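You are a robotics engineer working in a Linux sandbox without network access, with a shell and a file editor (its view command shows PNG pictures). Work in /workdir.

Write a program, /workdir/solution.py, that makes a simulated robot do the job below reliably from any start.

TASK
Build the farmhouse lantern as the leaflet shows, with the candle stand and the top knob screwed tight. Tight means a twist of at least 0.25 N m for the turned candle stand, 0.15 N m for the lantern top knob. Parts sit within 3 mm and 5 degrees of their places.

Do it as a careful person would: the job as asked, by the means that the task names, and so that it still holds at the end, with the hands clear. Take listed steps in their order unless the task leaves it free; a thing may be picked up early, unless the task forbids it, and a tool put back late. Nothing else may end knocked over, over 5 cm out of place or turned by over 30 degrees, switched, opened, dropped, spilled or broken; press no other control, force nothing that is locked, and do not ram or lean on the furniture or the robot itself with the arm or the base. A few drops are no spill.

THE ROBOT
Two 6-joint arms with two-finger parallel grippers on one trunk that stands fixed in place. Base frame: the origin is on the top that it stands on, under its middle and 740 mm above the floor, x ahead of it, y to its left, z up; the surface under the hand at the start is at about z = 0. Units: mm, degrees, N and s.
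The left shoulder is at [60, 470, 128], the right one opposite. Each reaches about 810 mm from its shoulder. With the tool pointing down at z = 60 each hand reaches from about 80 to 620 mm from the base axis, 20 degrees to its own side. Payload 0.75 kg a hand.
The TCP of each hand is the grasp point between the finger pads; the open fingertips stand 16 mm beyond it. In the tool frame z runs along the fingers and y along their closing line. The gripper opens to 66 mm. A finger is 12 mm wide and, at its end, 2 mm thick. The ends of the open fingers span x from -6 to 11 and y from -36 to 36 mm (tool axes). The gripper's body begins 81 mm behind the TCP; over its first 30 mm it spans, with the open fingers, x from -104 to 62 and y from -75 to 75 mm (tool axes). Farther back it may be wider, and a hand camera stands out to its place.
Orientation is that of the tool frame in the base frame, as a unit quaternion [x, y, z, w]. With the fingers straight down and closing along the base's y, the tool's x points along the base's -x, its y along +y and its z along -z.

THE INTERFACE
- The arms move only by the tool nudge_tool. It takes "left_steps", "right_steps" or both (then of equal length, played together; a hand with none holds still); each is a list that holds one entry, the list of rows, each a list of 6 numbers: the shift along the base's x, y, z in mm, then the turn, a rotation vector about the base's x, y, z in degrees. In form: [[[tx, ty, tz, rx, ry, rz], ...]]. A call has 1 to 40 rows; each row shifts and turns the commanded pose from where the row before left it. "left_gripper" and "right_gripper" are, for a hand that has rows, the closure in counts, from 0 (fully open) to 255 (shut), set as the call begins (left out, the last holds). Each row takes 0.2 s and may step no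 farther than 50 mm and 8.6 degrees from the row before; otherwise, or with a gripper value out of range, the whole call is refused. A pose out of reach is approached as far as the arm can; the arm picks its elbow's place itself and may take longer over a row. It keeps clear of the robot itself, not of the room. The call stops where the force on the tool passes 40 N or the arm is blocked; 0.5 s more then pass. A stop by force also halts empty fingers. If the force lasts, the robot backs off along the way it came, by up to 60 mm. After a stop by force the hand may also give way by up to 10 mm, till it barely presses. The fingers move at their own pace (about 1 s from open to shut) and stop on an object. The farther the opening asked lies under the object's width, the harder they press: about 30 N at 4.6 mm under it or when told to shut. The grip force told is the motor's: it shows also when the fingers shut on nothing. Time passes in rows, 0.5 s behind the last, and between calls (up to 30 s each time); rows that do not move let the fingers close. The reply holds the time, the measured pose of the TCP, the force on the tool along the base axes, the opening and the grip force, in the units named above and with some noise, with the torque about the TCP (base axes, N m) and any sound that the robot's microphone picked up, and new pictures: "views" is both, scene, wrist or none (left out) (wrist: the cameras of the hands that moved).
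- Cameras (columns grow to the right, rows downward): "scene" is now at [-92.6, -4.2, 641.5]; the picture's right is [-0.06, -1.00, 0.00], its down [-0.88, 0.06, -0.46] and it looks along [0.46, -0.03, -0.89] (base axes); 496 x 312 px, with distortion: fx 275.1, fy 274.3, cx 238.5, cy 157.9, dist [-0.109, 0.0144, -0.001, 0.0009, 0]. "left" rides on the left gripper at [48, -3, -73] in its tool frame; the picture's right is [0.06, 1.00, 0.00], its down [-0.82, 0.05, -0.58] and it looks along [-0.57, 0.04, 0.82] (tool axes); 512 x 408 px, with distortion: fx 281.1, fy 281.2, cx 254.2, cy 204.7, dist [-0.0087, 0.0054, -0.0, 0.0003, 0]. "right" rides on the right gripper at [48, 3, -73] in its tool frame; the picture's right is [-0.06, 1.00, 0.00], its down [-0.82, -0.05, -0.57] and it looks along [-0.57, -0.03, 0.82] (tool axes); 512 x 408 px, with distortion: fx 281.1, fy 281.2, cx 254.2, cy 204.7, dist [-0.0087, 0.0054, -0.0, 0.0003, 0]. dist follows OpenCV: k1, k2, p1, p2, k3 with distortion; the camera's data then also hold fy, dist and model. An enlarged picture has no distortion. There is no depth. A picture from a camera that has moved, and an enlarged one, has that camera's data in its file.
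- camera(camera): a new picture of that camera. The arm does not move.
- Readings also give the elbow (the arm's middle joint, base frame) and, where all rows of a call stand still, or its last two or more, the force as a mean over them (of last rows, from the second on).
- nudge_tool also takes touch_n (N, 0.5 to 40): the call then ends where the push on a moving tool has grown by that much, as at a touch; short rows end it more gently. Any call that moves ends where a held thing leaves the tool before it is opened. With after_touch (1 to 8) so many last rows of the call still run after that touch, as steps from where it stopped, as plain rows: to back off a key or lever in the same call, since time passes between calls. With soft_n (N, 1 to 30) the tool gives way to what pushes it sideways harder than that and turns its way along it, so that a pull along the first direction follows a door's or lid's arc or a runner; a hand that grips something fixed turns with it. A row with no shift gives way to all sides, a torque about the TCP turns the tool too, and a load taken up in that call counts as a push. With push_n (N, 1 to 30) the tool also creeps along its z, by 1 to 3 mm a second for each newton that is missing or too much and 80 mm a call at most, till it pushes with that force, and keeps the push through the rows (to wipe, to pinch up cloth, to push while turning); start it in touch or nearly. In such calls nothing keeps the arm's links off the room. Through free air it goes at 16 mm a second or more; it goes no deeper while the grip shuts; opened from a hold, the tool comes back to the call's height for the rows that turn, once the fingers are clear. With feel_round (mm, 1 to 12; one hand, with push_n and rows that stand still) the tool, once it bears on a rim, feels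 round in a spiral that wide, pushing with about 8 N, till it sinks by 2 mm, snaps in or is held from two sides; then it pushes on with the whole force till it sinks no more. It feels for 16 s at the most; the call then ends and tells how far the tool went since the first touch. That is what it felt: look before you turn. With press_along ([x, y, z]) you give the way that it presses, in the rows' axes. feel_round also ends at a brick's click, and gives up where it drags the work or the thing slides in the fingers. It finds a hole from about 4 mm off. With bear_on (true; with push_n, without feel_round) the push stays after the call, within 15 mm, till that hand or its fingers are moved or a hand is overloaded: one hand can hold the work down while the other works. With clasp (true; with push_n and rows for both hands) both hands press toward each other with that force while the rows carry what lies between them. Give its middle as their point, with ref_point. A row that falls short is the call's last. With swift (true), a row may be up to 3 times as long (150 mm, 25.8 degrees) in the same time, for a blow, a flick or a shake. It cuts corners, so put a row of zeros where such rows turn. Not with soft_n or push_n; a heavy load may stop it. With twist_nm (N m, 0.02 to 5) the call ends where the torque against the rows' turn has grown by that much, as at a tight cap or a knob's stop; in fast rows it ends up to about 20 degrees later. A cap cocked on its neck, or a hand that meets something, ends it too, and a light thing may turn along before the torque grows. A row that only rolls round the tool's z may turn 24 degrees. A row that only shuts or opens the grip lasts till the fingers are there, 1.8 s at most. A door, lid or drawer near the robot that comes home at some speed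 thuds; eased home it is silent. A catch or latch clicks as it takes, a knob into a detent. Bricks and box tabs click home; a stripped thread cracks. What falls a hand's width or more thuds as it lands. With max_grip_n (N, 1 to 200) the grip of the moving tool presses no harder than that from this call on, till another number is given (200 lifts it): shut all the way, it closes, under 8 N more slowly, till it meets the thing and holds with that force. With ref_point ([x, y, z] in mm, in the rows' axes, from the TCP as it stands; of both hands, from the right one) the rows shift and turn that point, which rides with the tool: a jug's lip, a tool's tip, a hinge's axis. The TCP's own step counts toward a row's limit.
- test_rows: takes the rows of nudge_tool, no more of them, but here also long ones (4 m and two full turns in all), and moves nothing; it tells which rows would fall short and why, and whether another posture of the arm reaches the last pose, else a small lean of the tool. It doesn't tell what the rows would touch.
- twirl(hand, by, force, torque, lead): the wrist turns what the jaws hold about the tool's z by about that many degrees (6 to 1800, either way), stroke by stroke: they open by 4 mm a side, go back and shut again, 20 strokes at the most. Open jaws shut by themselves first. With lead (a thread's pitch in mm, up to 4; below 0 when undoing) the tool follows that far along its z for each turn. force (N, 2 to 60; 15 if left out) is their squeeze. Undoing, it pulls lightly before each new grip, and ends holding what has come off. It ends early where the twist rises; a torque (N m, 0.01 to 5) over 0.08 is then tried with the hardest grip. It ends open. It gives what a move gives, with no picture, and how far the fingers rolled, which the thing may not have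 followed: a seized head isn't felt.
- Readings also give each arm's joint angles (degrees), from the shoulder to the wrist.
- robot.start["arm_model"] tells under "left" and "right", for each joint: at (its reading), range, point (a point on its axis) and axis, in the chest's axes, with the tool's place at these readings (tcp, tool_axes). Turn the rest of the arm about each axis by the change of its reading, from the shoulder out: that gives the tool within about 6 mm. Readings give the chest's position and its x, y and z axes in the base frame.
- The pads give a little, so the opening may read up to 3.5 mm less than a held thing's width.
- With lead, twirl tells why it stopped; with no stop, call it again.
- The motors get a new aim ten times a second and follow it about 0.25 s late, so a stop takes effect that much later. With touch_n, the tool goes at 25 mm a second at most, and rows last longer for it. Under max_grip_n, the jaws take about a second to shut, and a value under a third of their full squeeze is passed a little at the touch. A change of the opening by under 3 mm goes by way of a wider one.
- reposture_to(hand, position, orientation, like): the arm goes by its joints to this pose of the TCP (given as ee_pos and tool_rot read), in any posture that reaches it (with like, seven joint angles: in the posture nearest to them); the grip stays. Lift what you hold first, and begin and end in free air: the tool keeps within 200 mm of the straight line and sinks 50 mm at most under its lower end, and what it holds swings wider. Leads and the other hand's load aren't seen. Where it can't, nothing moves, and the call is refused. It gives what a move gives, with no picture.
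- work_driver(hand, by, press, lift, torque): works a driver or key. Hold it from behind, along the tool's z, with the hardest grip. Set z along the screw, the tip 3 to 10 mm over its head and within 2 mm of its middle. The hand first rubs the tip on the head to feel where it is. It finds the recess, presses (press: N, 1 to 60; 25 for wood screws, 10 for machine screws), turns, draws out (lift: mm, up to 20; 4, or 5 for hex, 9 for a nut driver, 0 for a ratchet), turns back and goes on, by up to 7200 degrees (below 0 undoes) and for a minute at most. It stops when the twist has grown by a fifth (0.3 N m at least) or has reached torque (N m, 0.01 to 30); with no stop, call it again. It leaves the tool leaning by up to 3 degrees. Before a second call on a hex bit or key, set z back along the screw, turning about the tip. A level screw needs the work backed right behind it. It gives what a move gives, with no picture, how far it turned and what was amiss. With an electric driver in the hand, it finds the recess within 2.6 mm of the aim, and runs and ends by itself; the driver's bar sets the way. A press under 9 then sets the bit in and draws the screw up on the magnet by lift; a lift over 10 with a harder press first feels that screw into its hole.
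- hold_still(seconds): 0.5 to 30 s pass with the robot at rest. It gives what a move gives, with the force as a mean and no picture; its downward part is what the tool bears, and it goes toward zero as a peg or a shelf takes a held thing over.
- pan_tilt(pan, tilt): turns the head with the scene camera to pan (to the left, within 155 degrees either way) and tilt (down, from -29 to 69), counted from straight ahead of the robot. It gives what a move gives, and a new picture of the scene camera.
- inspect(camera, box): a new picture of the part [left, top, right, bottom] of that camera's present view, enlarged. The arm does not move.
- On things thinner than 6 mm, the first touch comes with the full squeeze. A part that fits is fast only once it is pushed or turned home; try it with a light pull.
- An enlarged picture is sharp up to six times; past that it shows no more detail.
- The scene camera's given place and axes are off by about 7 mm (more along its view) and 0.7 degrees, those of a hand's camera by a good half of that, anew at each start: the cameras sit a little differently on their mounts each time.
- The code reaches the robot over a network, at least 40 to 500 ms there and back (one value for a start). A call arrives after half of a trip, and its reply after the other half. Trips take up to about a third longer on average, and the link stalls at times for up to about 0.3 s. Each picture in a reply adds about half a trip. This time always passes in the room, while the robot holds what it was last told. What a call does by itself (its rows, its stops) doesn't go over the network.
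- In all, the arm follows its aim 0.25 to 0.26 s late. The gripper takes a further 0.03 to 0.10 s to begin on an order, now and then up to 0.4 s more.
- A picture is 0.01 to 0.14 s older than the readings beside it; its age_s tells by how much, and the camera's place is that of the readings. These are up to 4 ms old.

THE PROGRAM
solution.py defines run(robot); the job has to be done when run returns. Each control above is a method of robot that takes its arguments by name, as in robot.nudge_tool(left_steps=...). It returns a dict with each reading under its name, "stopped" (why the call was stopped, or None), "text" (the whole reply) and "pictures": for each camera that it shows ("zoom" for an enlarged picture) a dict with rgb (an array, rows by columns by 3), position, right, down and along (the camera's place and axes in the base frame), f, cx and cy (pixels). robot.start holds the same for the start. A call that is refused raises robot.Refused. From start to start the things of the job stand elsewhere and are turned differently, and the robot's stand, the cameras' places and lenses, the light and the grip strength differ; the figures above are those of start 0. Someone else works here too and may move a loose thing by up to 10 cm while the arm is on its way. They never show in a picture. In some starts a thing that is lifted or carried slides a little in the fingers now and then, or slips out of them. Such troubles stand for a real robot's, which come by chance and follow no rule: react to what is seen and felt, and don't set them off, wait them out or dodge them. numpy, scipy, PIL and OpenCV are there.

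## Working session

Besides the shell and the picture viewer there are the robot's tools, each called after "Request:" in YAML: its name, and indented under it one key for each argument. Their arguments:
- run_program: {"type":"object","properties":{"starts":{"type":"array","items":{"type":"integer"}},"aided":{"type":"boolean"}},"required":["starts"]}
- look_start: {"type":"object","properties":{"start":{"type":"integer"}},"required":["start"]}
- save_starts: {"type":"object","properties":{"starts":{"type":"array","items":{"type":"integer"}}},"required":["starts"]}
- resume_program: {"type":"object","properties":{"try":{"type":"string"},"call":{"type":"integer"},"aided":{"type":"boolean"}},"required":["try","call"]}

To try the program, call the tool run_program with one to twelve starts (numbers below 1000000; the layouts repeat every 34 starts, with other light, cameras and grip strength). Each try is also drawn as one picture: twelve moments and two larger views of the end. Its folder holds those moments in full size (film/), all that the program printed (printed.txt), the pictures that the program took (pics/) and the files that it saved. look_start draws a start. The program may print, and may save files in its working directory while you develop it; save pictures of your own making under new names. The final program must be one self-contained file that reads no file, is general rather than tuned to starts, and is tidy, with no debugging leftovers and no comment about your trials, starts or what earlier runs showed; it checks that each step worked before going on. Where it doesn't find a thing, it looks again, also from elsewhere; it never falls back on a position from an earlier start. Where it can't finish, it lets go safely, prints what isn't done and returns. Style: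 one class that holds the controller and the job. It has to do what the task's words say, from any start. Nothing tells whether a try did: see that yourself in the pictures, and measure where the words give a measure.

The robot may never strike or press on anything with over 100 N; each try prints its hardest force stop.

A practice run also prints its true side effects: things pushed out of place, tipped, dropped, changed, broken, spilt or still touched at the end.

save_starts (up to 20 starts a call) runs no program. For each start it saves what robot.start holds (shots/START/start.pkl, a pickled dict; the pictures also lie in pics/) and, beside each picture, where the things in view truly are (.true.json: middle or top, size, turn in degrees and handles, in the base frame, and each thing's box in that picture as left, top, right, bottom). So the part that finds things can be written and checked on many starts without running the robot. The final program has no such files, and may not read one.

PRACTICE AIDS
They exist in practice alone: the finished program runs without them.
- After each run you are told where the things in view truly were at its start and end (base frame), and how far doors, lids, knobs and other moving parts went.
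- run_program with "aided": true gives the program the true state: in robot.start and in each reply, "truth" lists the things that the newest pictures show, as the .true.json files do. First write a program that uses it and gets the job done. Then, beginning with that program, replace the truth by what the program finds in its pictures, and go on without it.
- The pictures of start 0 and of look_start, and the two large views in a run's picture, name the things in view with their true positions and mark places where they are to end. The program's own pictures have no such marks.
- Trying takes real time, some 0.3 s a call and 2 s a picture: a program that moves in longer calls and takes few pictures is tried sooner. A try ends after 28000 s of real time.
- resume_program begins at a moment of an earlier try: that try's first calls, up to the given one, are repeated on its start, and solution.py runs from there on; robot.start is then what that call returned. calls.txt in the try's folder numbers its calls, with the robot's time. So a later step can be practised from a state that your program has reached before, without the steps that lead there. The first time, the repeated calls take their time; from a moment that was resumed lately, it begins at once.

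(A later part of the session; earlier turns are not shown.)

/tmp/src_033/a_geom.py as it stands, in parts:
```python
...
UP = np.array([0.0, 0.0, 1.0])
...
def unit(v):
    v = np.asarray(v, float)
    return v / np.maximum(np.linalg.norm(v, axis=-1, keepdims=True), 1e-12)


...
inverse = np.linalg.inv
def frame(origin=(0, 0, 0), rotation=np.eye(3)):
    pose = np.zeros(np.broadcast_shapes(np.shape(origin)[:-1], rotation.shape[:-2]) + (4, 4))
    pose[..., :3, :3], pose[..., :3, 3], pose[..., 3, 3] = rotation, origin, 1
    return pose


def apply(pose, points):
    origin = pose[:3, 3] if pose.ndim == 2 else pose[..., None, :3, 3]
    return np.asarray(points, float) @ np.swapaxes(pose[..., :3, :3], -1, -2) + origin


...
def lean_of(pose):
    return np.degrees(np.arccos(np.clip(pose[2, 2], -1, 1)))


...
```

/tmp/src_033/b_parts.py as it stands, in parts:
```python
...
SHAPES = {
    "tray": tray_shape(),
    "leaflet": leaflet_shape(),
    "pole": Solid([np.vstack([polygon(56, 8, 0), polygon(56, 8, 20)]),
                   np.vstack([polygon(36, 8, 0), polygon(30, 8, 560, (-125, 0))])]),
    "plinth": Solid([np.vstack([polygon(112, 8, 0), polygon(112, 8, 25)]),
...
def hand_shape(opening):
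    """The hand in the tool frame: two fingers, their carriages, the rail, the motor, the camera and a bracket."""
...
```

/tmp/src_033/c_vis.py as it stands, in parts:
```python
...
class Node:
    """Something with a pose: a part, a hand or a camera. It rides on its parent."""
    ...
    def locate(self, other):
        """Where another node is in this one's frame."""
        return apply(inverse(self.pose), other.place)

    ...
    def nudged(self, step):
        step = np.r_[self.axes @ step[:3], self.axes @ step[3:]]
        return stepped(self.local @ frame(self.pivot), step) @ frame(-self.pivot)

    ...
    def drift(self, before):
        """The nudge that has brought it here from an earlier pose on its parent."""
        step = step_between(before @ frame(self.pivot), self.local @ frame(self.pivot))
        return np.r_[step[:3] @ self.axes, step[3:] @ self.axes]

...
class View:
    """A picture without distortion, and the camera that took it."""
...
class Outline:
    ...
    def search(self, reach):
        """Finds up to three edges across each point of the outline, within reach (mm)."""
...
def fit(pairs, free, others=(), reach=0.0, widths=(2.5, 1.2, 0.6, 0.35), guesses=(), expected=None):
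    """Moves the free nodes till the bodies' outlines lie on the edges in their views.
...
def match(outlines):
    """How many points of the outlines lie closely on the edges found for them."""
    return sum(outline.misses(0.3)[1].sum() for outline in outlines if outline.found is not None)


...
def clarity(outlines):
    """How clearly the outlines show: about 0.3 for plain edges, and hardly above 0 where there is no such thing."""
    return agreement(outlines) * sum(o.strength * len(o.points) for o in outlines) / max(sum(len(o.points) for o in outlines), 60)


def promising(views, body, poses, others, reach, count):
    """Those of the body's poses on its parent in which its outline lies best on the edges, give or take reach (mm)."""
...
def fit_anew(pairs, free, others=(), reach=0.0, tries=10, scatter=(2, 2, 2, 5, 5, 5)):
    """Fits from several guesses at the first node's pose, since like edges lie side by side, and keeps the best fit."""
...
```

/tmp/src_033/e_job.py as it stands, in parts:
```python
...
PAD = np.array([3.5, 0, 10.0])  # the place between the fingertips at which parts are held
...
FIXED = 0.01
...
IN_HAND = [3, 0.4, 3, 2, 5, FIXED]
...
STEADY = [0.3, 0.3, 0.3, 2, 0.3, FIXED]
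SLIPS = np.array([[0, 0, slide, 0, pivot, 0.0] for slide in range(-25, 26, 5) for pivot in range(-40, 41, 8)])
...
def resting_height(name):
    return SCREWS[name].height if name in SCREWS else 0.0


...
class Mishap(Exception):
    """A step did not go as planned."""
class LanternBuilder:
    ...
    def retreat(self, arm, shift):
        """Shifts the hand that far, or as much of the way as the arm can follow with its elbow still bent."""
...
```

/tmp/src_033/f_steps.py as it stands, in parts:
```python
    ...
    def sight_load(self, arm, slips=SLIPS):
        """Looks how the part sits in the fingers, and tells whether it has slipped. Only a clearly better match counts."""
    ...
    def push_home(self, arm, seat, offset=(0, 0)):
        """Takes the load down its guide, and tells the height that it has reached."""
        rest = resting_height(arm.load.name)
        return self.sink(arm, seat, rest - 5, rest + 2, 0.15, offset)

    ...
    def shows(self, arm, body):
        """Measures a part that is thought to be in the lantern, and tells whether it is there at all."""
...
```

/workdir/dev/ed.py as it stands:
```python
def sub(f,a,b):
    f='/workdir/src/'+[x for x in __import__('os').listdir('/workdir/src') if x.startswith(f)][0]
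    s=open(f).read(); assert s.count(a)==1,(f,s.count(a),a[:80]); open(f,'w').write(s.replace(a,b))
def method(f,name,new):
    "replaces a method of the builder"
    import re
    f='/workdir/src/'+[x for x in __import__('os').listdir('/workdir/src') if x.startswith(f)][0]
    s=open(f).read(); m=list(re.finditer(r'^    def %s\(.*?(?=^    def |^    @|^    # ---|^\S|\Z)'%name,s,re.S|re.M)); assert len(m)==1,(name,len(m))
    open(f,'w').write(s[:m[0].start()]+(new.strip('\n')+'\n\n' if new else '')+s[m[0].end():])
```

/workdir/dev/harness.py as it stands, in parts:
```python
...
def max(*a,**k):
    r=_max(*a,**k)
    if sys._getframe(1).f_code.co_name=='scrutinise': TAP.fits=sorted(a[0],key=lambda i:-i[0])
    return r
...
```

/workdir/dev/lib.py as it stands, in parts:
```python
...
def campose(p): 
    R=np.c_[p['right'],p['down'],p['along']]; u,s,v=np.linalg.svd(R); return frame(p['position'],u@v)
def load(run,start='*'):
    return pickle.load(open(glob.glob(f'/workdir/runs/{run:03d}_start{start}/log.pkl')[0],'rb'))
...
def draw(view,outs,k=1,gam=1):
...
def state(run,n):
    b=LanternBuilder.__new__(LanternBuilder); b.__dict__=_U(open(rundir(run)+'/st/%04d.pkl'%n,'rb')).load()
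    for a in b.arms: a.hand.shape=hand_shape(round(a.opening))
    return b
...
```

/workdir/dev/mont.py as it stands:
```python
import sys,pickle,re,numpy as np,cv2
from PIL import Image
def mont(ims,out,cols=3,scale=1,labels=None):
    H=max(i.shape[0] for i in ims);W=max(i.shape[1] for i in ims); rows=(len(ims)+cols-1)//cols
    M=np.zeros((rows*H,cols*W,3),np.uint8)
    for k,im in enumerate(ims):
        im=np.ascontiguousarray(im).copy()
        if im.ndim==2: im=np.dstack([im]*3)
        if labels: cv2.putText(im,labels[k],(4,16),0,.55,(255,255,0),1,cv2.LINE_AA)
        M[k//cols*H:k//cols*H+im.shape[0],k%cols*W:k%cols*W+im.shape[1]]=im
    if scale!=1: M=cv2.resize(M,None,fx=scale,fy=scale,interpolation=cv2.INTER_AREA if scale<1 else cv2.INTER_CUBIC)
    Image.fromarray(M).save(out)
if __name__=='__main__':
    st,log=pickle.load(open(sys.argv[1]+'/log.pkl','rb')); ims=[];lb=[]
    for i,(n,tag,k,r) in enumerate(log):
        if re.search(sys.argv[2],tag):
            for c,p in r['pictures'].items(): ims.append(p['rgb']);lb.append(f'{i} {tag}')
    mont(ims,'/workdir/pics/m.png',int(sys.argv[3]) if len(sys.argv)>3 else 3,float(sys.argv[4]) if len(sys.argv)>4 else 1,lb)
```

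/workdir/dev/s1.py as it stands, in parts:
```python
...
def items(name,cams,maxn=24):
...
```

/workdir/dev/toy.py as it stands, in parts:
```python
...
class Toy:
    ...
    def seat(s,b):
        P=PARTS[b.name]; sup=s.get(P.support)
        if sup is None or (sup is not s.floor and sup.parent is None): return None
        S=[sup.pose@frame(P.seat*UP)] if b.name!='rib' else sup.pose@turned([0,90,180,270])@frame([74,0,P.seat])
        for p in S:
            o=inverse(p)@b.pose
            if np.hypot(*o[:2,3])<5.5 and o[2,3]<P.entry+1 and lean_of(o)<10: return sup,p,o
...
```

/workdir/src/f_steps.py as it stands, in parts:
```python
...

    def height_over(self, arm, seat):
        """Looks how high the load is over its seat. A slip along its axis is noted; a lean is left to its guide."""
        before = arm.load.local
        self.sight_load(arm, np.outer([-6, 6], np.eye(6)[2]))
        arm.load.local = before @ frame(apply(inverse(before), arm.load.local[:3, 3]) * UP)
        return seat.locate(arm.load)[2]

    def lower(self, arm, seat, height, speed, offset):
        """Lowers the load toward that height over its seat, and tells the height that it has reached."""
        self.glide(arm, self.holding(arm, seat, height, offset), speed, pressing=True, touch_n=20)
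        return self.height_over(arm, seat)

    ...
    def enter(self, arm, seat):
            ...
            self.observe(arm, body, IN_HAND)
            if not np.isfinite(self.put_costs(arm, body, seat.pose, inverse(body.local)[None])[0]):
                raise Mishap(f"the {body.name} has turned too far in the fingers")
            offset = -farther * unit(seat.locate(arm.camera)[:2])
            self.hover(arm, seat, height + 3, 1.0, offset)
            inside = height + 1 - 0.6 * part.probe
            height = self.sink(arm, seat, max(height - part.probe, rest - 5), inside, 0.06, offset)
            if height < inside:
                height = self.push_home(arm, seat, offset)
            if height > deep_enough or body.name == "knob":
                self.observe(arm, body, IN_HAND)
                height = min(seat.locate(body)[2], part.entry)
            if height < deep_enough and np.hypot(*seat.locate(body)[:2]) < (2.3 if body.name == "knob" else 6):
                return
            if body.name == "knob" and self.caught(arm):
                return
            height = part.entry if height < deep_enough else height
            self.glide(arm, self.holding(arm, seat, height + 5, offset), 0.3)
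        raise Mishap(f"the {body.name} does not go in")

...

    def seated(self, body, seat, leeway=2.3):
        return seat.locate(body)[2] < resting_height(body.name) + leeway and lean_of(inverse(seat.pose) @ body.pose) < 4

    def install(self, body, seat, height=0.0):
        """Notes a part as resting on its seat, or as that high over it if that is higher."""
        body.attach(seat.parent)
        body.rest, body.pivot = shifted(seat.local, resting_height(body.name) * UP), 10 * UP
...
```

```bash
cd /workdir; cat > dev/q3.py <<'E'
from lib import *
import json
d='/workdir/runs/033_start104'
calls=[int(l.split()[0]) for l in open(d+'/calls.txt') if 'inspect' in l]
pics=dict(zip(calls,sorted(glob.glob(d+'/pics/*_zoom.png'),key=lambda f:int(os.path.basename(f).split('_')[0]))))
def pic(n):
    p=json.load(open(pics[n][:-3]+'json')); p['rgb']=cv2.imread(pics[n])[...,::-1].copy(); return p
b=state('032_27',618); arm=b.right
cam=Node('right',arm.camera.local)
p=pic(888); R=campose(p)[:3,:3]
hand_R=R@cam.local[:3,:3].T
up=hand_R.T@UP; along=unit(up*[1,0,1]); print('up in hand',up)
axes=np.c_[np.cross([0,1,0],along),[0,1,0],along]
body=Node('bead',frame(PAD,axes)@frame(-9.5*UP),SHAPES['bead']); body.pivot=9.5*UP; body.axes=axes
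fing=Node('hand',np.eye(4),hand_shape(23))
def vw(n): return View(pic(n),cam)
v=vw(880); o=fit_anew([(v,body)],{body:[3,1,3,2,5,FIXED]},[fing],reach=6); held=body.local; print(880,apply(held,10*UP),o[0].support,len(o[0].points))
ims=[]
SH=np.array([[x,0,z,0,a,0.] for x in range(-16,17,4) for z in (-6,0,6) for a in (-30,0,30)])
for n in (883,888,896,899,902):
    v=vw(n)
    for nm,slips in (('axial',np.outer([-6,6],np.eye(6)[2])),('slips',SLIPS),('shove',SH)):
        body.local=held; fits=[]
        sl=promising([v],body,[body.nudged(s) for s in slips],[fing],2,4)
        for pose,spread,favour in [(held,STEADY,1.2)]+[(q,IN_HAND,1) for q in (held,*sl)]:
            body.local=pose; o=fit_anew([(v,body)],{body:spread},[fing],reach=3,tries=2); fits.append((favour*match(o),body.local,clarity(o)))
        f=max(fits,key=lambda i:i[0]); body.local=f[1]
        print(n,nm,body.drift(held),'match %.0f held %.0f clar %.2f'%(f[0],fits[0][0],f[2]), 'origin',apply(inverse(held),body.place))
    o=fit([(v,body)],{body:STEADY},[fing],widths=(.5,)); ims.append(cv2.resize(draw(v,o),(400,320)))
    pw=campose(pic(n))@inverse(cam.local); print('   world',apply(pw@body.local,10*UP),apply(pw@held,10*UP))
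cv2.imwrite('/workdir/pics/m.png',np.hstack(ims[1:])[...,::-1])
E
cd dev; ls ../runs/032_start27/st | awk '$1>"0610" && $1<"0630"' | tr '\n' ' '; python3 q3.py
```

```text
0612.pkl 0618.pkl 0621.pkl 0625.pkl up in hand [-0.79  0.04 -0.62]
880 [ 7.53 -0.53  7.56] 0.9846153846153847 65
883 axial [-0.15 -0.02  0.1  -0.46 -2.42 -0.  ] match 59 held 57 clar 0.38 origin [ 0.25 -0.1   0.11]
883 slips [-0.1  -0.02  0.09 -0.45 -2.46  0.03] match 60 held 57 clar 0.39 origin [ 0.31 -0.09  0.1 ]
883 shove [-0.15 -0.02  0.1  -0.46 -2.42 -0.  ] match 59 held 57 clar 0.38 origin [ 0.25 -0.1   0.11]
   world [300.26 131.08 301.4 ] [300.3  131.23 301.29]
888 axial [-0.1  -0.03  0.09 -0.52 -2.35 -0.  ] match 59 held 57 clar 0.36 origin [ 0.29 -0.11  0.1 ]
888 slips [ 0.05 -0.02  0.06 -0.51 -2.57  0.04] match 59 held 57 clar 0.35 origin [ 0.48 -0.11  0.07]
888 shove [-0.1  -0.03  0.09 -0.52 -2.35 -0.  ] match 59 held 57 clar 0.36 origin [ 0.29 -0.11  0.1 ]
   world [297.8  128.19 274.65] [297.81 128.32 274.56]
896 axial [-1.34 -0.71 -5.08  2.48  1.78 -0.  ] match 36 held 33 clar 0.05 origin [-1.64 -0.35 -5.06]
896 slips [ 0.23 -0.47  0.95  0.37  0.75  0.  ] match 33 held 33 clar 0.14 origin [ 0.1  -0.4   0.96]
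896 shove [11.41 -0.08  0.04 -0.3   4.01 -0.  ] match 36 held 33 clar 0.35 origin [10.74 -0.13  0.06]
   world [302.04 141.63 270.9 ] [298.13 130.89 270.61]
899 axial [-0.42 -0.34 -5.17  0.93  7.91 -0.  ] match 45 held 24 clar 0.10 origin [-1.73 -0.23 -5.08]
899 slips [ 3.14  0.14  0.24  0.15 16.28  0.02] match 28 held 24 clar 0.22 origin [0.47 0.17 0.62]
899 shove [ 5.5  -0.45  0.96 -0.16  3.84  0.  ] match 41 held 24 clar 0.32 origin [ 4.86 -0.46  0.99]
   world [300.42 135.53 271.2 ] [298.07 130.61 269.93]
902 axial [0.12 0.36 0.48 2.08 0.15 0.  ] match 42 held 42 clar 0.10 origin [0.1  0.71 0.48]
902 slips [0.12 0.36 0.48 2.08 0.15 0.  ] match 42 held 42 clar 0.10 origin [0.1  0.71 0.48]
902 shove [ 3.64  0.03 -0.37 -0.15  4.62 -0.  ] match 42 held 42 clar 0.15 origin [ 2.88  0.   -0.34]
   world [298.44 133.81 240.34] [297.23 130.32 240.62]
```

View /workdir/pics/m.png

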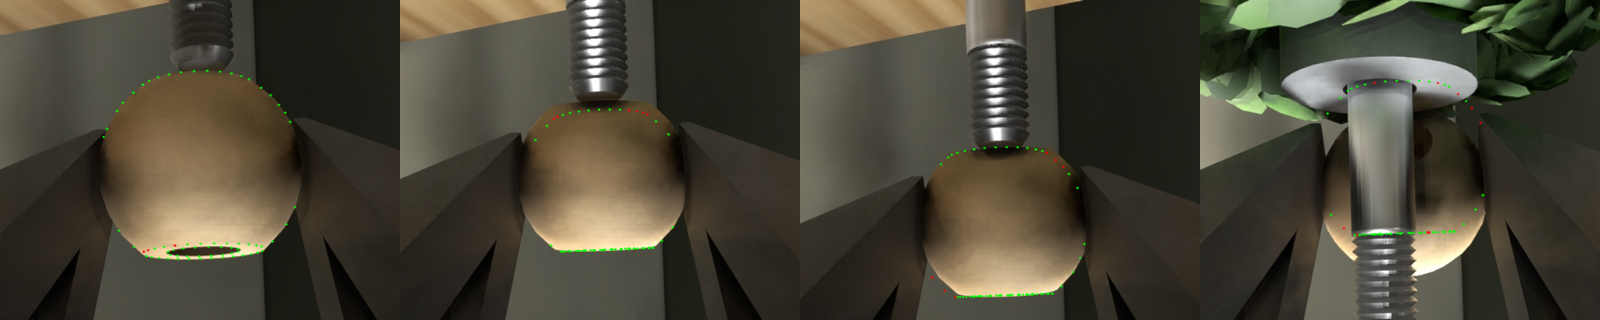

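```bash
cd /workdir; python3 - <<'E'
import glob,re,collections
import numpy as np
D=collections.defaultdict(list)
for f in sorted(glob.glob('runs/02[4-9]_start*/trace.txt')+glob.glob('runs/03[0-2]_start*/trace.txt')):
    L=[l for l in open(f) if re.match(r'\s*\d+\s+\d+s ',l)]
    for i,l in enumerate(L):
        m=re.search(r'(lower|wiggle) (left|right) (\w+) (\S+) (.*?)-> (\S+)',l)
        if not m: continue
        mv=re.search(r'moved \[(.*?)\]',L[i-1])
        if not mv or 'sight_load' not in L[i-1]: continue
        v=np.array(mv.group(1).split(),float); D[m.group(3)].append(v[2])
        if v[2]<-1.5: print('DOWN',f[5:16],l[:75].strip(),v,'| next:',L[i+1][13:60].strip(),'|',L[i+2][13:70].strip())
        if m.group(1)=='wiggle' and m.group(3) in('bead','ring','roof') and float(m.group(4))>0: print('WIG',f[5:16],L[i-2][13:60].strip(),'=>',l[13:90].strip())
for k,v in D.items(): print(k,len(v),np.percentile(v,[0,5,50,95,100]).round(1))
E
```

```text
WIG 026_start2/ ower left ring 3 0.06 -> 10.63 [2 calls 0.6s] x => iggle left ring 1 [0. 0.] -> 1.67 [2 calls 0.7s] xy [0.4 0.5] F [ 0.1  1.3 -1
DOWN 026_start2/ 563  1322s lower right bead 19 0.06 -> 25.22 [2 calls 1.6s] xy [ 0.3 -0.8] [-5.6  0.2 -6.7 -1.2  0.8  0. ] | next: ight_load right ->  [1 calls 0.6s] moved [ 0.3 | iggle right bead 17 [0. 0.] -> 25.90 [2 calls 0.6s] xy [-
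WIG 026_start2/ ower right bead 19 0.06 -> 25.22 [2 calls 1.6s] => iggle right bead 17 [0. 0.] -> 25.90 [2 calls 0.6s] xy [-1.2 -1. ] F [-2.1 -4
WIG 026_start3/ ower right roof 37 0.06 -> 49.10 [2 calls 0.7s] => iggle right roof 35 [0. 0.] -> 32.37 [2 calls 0.7s] xy [-0.5 -0.4] F [0.2 0.8
WIG 026_start4/ ower right bead 19 0.06 -> 32.20 [2 calls 0.5s] => iggle right bead 17 [0. 0.] -> 29.76 [2 calls 0.4s] xy [ 0.1 -1.3] F [-0.5 -1
WIG 026_start4/ ower right bead 19 0.06 -> 26.95 [2 calls 0.4s] => iggle right bead 17 [-0.  0.] -> 27.69 [2 calls 0.3s] xy [ 0.  -0.5] F [-0.2
WIG 026_start9/ ower right bead 19 0.06 -> 32.18 [2 calls 0.6s] => iggle right bead 17 [0. 0.] -> 32.04 [2 calls 0.6s] xy [-1.6  0.2] F [0.1 0.3
WIG 026_start9/ ower right bead 19 0.06 -> 33.15 [2 calls 0.6s] => iggle right bead 17 [-0.  0.] -> 33.07 [2 calls 0.5s] xy [ 1.9 -0.6] F [ 1.8
WIG 026_start9/ ower right bead 19 0.06 -> 32.23 [2 calls 0.3s] => iggle right bead 17 [ 0.1 -0.8] -> 32.01 [2 calls 0.5s] xy [ 1.4 -0.3] F [-0.
WIG 026_start9/ ower right bead 19 0.06 -> 31.78 [2 calls 0.4s] => iggle right bead 17 [0.8 0.9] -> 31.80 [2 calls 0.7s] xy [1.1 1.2] F [-0.8 -1
WIG 026_start9/ ower right bead 19 0.06 -> 32.05 [2 calls 0.5s] => iggle right bead 17 [-1.6 -0.2] -> 20.49 [2 calls 0.6s] xy [-2.5 -0.6] F [1.3
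DOWN 026_start9/ 684  1362s wiggle right bead -10.00 (0,0) -> -5.90 [2 calls 0.5s] xy [0.8 [-4.   0.1 -2.6 -1.   8.2  0.2] | next: rip right 35 ->  [1 calls 0.0s] (35.0, 0.1) | bserve right bead (1,1,2,2,2,1) ->  [3 calls 1.5s] agree
WIG 027_start0/ ower right roof 39 0.06 -> 48.73 [2 calls 0.5s] => iggle right roof 37 [-0.  0.] -> 48.70 [2 calls 0.5s] xy [ 0.8 -0.9] F [1.6 1
WIG 027_start0/ ower left ring 5 0.06 -> 15.70 [2 calls 0.5s] x => iggle left ring 3 [-0.  0.] -> 1.13 [2 calls 0.8s] xy [-0.3 -0.5] F [-2.3  0.
DOWN 027_start12 364   757s wiggle left rib 9 [ 0. -0.] -> 14.60 [2 calls 0.5s] xy [0.7 0.9 [-0.5  0.  -2.1  1.   2.7 -0. ] | next: ight_load left ->  [1 calls 0.7s] moved [-0.1 - | ower left rib -5.00 0.15 -> 2.41 [2 calls 0.7s] xy [0.6 0
DOWN 027_start12 412   872s lower left rib 11 0.06 -> 16.22 [2 calls 0.6s] xy [1.  0.5] F [ [-1.4  0.2 -3.   1.1  2.4 -0. ] | next: ight_load left ->  [1 calls 0.6s] moved [-1.1 - | ower left rib -5.00 0.15 -> 2.52 [2 calls 0.6s] xy [0.7 2
DOWN 027_start9/ 81   183s lower right dish 2 0.06 -> 0.32 [2 calls 0.8s] xy [0.1 0.6] F [ [-0.4  0.  -5.2  0.1 -0.4  0. ] | next: ight_load right ->  [1 calls 0.6s] moved [-0.4 | ower right dish -5.00 0.15 -> 0.26 [2 calls 0.7s] xy [0.5
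DOWN 027_start9/ 350   721s lower left rib 11 0.06 -> 8.67 [2 calls 0.7s] xy [ 0.4 -0.2] F [ 0.   0.2 -3.8  0.9  1.9  0. ] | next: ight_load left ->  [1 calls 0.5s] moved [ 0.2 - | ower left rib -5.00 0.15 -> -2.63 [2 calls 0.5s] xy [0.4
DOWN 027_start9/ 440   913s lower left rib -5.00 0.15 -> -5.10 [2 calls 0.8s] xy [0.5 0.1] [ 2.1  0.6 -4.3  0.7  1.9  0. ] | next: rip left 22.40 ->  [1 calls 0.0s] (22.5, 0.0) | bserve left rib (0.20,0.20,2,1,1,1) ->  [3 calls 2.7s] ag
DOWN 028_start13 315   602s wiggle left rib -7.00 [-0. -0.] -> -2.13 [3 calls 0.7s] xy [-0. [-1.7 -0.7 -5.3  0.   5.5  0. ] | next: rip left 22.40 ->  [1 calls 0.0s] (22.7, 0.1) | bserve left rib (0.20,0.20,2,1,1,1) ->  [3 calls 1.2s] ag
WIG 028_start14 ower left roof 39 0.06 -> 46.72 [3 calls 0.7s] => iggle left roof 37 [-0.  0.] -> 46.47 [3 calls 0.7s] xy [ 1.4 -1.2] F [0.2 0.
WIG 028_start16 ower right ring 5 0.06 -> 14.57 [3 calls 0.7s] => iggle right ring 3 [-0. -0.] -> 14.49 [3 calls 0.7s] xy [-0.1 -1.1] F [0.5 1.
WIG 028_start45 ower right bead 24 0.06 -> 31.59 [3 calls 0.5s] => iggle right bead 22 [ 0. -0.] -> 27.43 [3 calls 0.6s] xy [ 1.  -1.2] F [-3.8
WIG 028_start7/ ower left roof 39 0.06 -> 48.94 [3 calls 0.6s] => iggle left roof 37 [0. 0.] -> 38.52 [3 calls 0.6s] xy [-0.7 -0.7] F [ 0.   0.
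WIG 029_start19 ower right bead 24 0.06 -> 31.73 [3 calls 0.5s] => iggle right bead 22 [-0. -0.] -> 19.80 [3 calls 0.5s] xy [-0.2  0.4] F [-0.1
WIG 029_start20 ower left roof 39 0.06 -> 47.70 [3 calls 0.6s] => iggle left roof 37 [-0.  0.] -> 47.58 [3 calls 0.9s] xy [0.7 0.8] F [-0.4  0.
WIG 029_start20 ower left roof 38.06 0.06 -> 47.43 [3 calls 0.7 => iggle left roof 36.06 [-0.  0.] -> 47.31 [3 calls 1.0s] xy [-1.   0.7] F [-2.
WIG 029_start20 ower left roof 38.37 0.06 -> 47.35 [3 calls 0.9 => iggle left roof 36.37 [ 1.5 -0.1] -> 47.18 [3 calls 0.8s] xy [0.9 0.8] F [-1.
WIG 029_start20 ower left roof 38.64 0.06 -> 47.65 [3 calls 0.9 => iggle left roof 36.64 [-1.5  0.1] -> 47.44 [3 calls 0.6s] xy [-3.   1.4] F [-
WIG 029_start20 ower left roof 37.51 0.06 -> 47.01 [3 calls 1.0 => iggle left roof 35.51 [ 3.  -0.1] -> 46.96 [3 calls 0.7s] xy [ 3.9 -0.4] F [-
WIG 029_start20 ower left roof 36.04 0.06 -> 44.38 [3 calls 0.6 => iggle left roof 34.04 [-3.  -0.3] -> 44.46 [3 calls 0.8s] xy [-3.  -0.7] F [-
DOWN 032_start25 594  1386s lower right ring 5 0.06 -> 3.71 [3 calls 1.4s] xy [-0.2 -0.8] F [ 0.3  0.1 -2.3  1.2  2.1 -0. ] | next: ight_load right arr -> False [2 calls 1.4s] mov | ower right ring -5.00 0.15 -> 2.71 [3 calls 1.4s] xy [-0.
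DOWN 032_start26 312   749s wiggle left rib -7.00 [ 0. -0.] -> 1.74 [3 calls 0.9s] xy [1.7 [ 5.   0.3 -6.2  1.6 -1.7  0. ] | next: ettle left [242.2  38.2  85.9] 2.00 [46.1  5.1 | ook_at_floor -> 3.14 [3 calls 2.6s] [265.2 104.7] 73.5 s:
DOWN 032_start29 88   226s wiggle right dish 0 [-0. -0.] -> 1.79 [3 calls 1.1s] xy [-0.3 [-0.4  0.  -5.7 -0.2  1.3  0. ] | next: ight_load right arr -> False [2 calls 0.9s] mov | ower right dish -5.00 0.15 -> 2.84 [3 calls 0.9s] xy [-0.
DOWN 032_start30 492  1080s wiggle left rib 7.50 [ 0.  -1.5] -> 3.47 [3 calls 1.4s] xy [-0. [ 3.7  0.5 -2.2 -0.4 -0.6 -0. ] | next: ight_load left arr -> False [2 calls 1.3s] move | ower left rib -5.00 0.15 -> 0.09 [3 calls 1.3s] xy [ 0.1
WIG 032_start30 ower left ring 5 0.06 -> 11.14 [3 calls 1.3s] x => iggle left ring 3 [0. 0.] -> 12.21 [3 calls 1.5s] xy [2.  0.1] F [-1.9  3.5 -
DOWN 032_start31 596  1204s lower left ring 5 0.06 -> 11.67 [3 calls 1.3s] xy [-1.2 -2. ] F [-0.4 -0.1 -2.2  0.1  1.5 -0. ] | next: ight_load left arr -> False [2 calls 1.4s] move | iggle left ring 3 [0. 0.] -> 9.60 [3 calls 1.5s] xy [0.1
WIG 032_start31 ower left ring 5 0.06 -> 11.67 [3 calls 1.3s] x => iggle left ring 3 [0. 0.] -> 9.60 [3 calls 1.5s] xy [0.1 0.4] F [-0.6  2.5 -1
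dish 103 [-5.7 -0.3  0.   0.2  1.1]
stand 120 [-1.4 -0.1  0.   0.3  0.5]
votive 88 [-0.7 -0.1  0.   0.1  0.6]
chimney 110 [-0.5 -0.2  0.   0.4  1.5]
rib 454 [-6.2 -0.3 -0.   0.2  4.6]
block 101 [-0.2 -0.1  0.   0.   0.6]
roof 108 [-0.1  0.   0.   0.8  1.9]
ring 82 [-2.3 -1.   0.   0.2  6.4]
bead 106 [-6.7 -0.1  0.   0.9  1.4]
knob 113 [-0.3  0.   0.   0.2  7.7]
```

```bash
cd /workdir/dev; python3 - <<'E'
from ed import *
method('f','height_over','''
    def height_over(self, arm, seat):
        """Looks how high the load is over its seat. A slip along its axis is noted; a lean is left to its guide.

        The bead does not slip down, though it looks so when it rolls between the pads."""
        before = arm.load.local
        self.sight_load(arm, np.outer([-6, 6], np.eye(6)[2]))
        slip = apply(inverse(before), arm.load.local[:3, 3])[2]
        arm.load.local = before @ frame((max(slip, 0) if arm.load.name == "bead" else slip) * UP)
        return seat.locate(arm.load)[2]
''')
sub('f','''                height = self.push_home(arm, seat, offset)
            if height > deep_enough or''','''                height = self.push_home(arm, seat, offset)
            elif body.name == "bead":
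                self.retreat(arm, 25 * UP)
                raise Mishap("the bead has met the tip of the rod and may have rolled in the fingers")
            if height > deep_enough or''')
method('f','seated','''
    def seated(self, body, seat, leeway=2.3):
        """Whether a part is down on its seat. The rod keeps the bead upright, whose lean hardly shows."""
        upright = body.name == "bead" or lean_of(inverse(seat.pose) @ body.pose) < 4
        return upright and seat.locate(body)[2] < resting_height(body.name) + leeway
''')
E
tail -30 toy.py | cut -c1-220; cat x5.py | head -20; cd ..; python3 - <<'E'
import glob,json,os,collections
for s in range(102,112):
    d=f'runs/033_start{s}'
    calls=[float(l.split()[1]) for l in open(d+'/calls.txt') if 'inspect' in l]
    J=[json.load(open(f)) for f in sorted(glob.glob(d+'/pics/*_zoom.json'),key=lambda f:int(os.path.basename(f).split('_')[0]))]
    print(s,[int(t) for t,j in zip(calls,J) if (j['f'],j['cx'],j['cy'])==(J[0]['f'],J[0]['cx'],J[0]['cy'])])
E
```

```text
            if stopped: a.cmd=a.links(a.joints)[2]
        s.t+=.5+.2*len(rows)
        return s.reply(stopped)
    def pan_tilt(s,pan,tilt):
        s.scene.pose=frame([-86.8,0,647],rot_z(pan)@rot_y(tilt)@np.array([[0,0,1],[-1,0,0],[0,-1,0.]])); p=s.scene.pose
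        return s.reply(None,{'scene':{**s.start['pictures']['scene'],'position':p[:3,3]+[3,-2,6],'right':p[:3,0],'down':p[:3,1],'along':p[:3,2]}})
    def inspect(s,camera,box):
        w=s.start['pictures'][camera]; cam=s.scene if camera=='scene' else s.arms[camera=='right'].camera; H,W=w['rgb'].shape[:2]; s.t+=.4
        c=cv2.undistortPoints(np.array(box,float).reshape(2,1,2),lens(w['f'],w['cx'],w['cy']),np.array(w['dist'],float)).reshape(2,2)
        f=W/(c[1,0]-c[0,0]); cx,cy=-c[0]*f; im=np.full((2*H,2*W,3),(120,125,120),np.uint8); E=inverse(cam.pose); items=[]
        for b in s.B+[a.hand for a in s.arms]:
            M=E@b.pose; m=apply(M,b.shape.middle)
            if m[2]>b.size+20 and (np.abs(m[:2]/m[2]*f+[cx-W/2,cy-H/2])>[W/2,H/2]+b.size*1.6*f/(m[2]-b.size)).any(): continue
            if getattr(b.shape,'clear',0):
                p,t,v=b.shape.edges(apply(inverse(b.pose),cam.place)); q=apply(M,np.stack([p[v]-2*t[v],p[v]+2*t[v]],1)); ok=q[...,2].min(1)>15; q=q[ok]
                items+=[(d,px,(200,205,205)) for d,px in zip(np.linalg.norm(q.mean(1),axis=1),q[...,:2]/q[...,2:]*f)]; continue
            q,n=faces(b.shape); sh=.62+.38*(n@b.pose[:3,:3].T)@unit([-.45,.3,.85]); q=apply(M,q); n=n@M[:3,:3].T; ok=((q[:,0]*n).sum(1)<0)&(q[...,2].min(1)>8)
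            if b.name=='rib' and s.seat(b): ok&=apply(cam.pose,q)[...,2].max(1)>34
            d=np.linalg.norm(q.mean(1),axis=1)+{'leaflet':3000,'tray':2000}.get(b.name,0)+(1000*(np.arange(len(q))<28) if b.name=='floor' else 0)
            items+=list(zip(d[ok],q[ok][...,:2]/q[ok][...,2:]*f,np.clip(sh[ok,None]*colour(b.name),0,255).tolist()))
            if b.name=='floor':
                q=apply(M,b.shape.lines[24:40,0].reshape(4,4,3)); items+=[(900,x[:,:2]/x[:,2:]*f,(30,22,15)) for x in q if x[:,2].min()>10]
        for d,px,col in sorted(items,key=lambda i:-i[0]):
            px=np.clip((px+[cx+.25,cy+.25])*32,-1e6,1e6).astype(np.int32)
            cv2.fillConvexPoly(im,px,col,8,4) if len(px)>2 else cv2.polylines(im,[px],False,col,2,8,4)
        im=cv2.resize(im,(W,H),interpolation=cv2.INTER_AREA)
        return {'stopped':None,'text':'','pictures':{'zoom':{'rgb':im,'f':f,'cx':cx,'cy':cy}}}
LanternBuilder.calibrate_cameras=lambda s:None
W=Toy(); run(W)
print('world:',' '.join('%s:%s'%(b.name,'in' if b.parent else 'OUT') for b in W.B if b.name in PARTS),dict(W.wound),'t %.0f cpu %.0f'%(W.t,time.process_time()))
def main(b):
    b.build(); print('undone',b.undone())
102 [4, 1068]
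103 [6]
104 [5, 769, 1007, 1198, 1480, 1878, 2244, 2335, 2452, 2580, 2623, 2797, 2860, 2948, 3138]
105 [4, 553]
106 [6]
107 [6, 1100]
108 [6, 1134]
109 [6, 198, 940]
110 [7, 760, 1004, 1431, 1663]
111 [7, 747, 1258]
```

```bash
cd /workdir; ls; diff -r src /tmp/src_033; cmp solution.py /tmp/final_033.py && echo same; cat dev/tt.sh
```

```text
build.py
dev
pics
runs
shots
solution.py
src
start0
diff -r src/f_steps.py /tmp/src_033/f_steps.py
157,159c157
<         """Looks how high the load is over its seat. A slip along its axis is noted; a lean is left to its guide.
< 
<         The bead does not slip down, though it looks so when it rolls between the pads."""
---
>         """Looks how high the load is over its seat. A slip along its axis is noted; a lean is left to its guide."""
162,163c160
<         slip = apply(inverse(before), arm.load.local[:3, 3])[2]
<         arm.load.local = before @ frame((max(slip, 0) if arm.load.name == "bead" else slip) * UP)
---
>         arm.load.local = before @ frame(apply(inverse(before), arm.load.local[:3, 3]) * UP)
240,242d236
<             elif body.name == "bead":
<                 self.retreat(arm, 25 * UP)
<                 raise Mishap("the bead has met the tip of the rod and may have rolled in the fingers")
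269,271c263
<         """Whether a part is down on its seat. The rod keeps the bead upright, whose lean hardly shows."""
<         upright = body.name == "bead" or lean_of(inverse(seat.pose) @ body.pose) < 4
<         return upright and seat.locate(body)[2] < resting_height(body.name) + leeway
---
>         return seat.locate(body)[2] < resting_height(body.name) + leeway and lean_of(inverse(seat.pose) @ body.pose) < 4
same
#!/bin/bash
# tt.sh "layout seed slip" ... : toy runs, two at a time
cd /workdir
printf '%s\n' "$@" | xargs -P2 -I{} sh -c 'set -- {}; timeout 1500 python3 dev/toy.py $1 $2 $3 > /tmp/toy_$1_$2.txt 2>&1'
for a in "$@"; do set -- $a; echo "== $a"; grep -v 'missing in layout \[\]' /tmp/toy_$1_$2.txt | sed 's/[a-z]*:in //g; s/np.float64//g' | cut -c1-200 | tail -5; grep -E 'work_on.*MISHAP|TOY|Error' runs/$((900+$2))_start$1/trace.txt | sed -E 's/ +/ /g' | cut -c1-130 | head -${H:-14}; done
```

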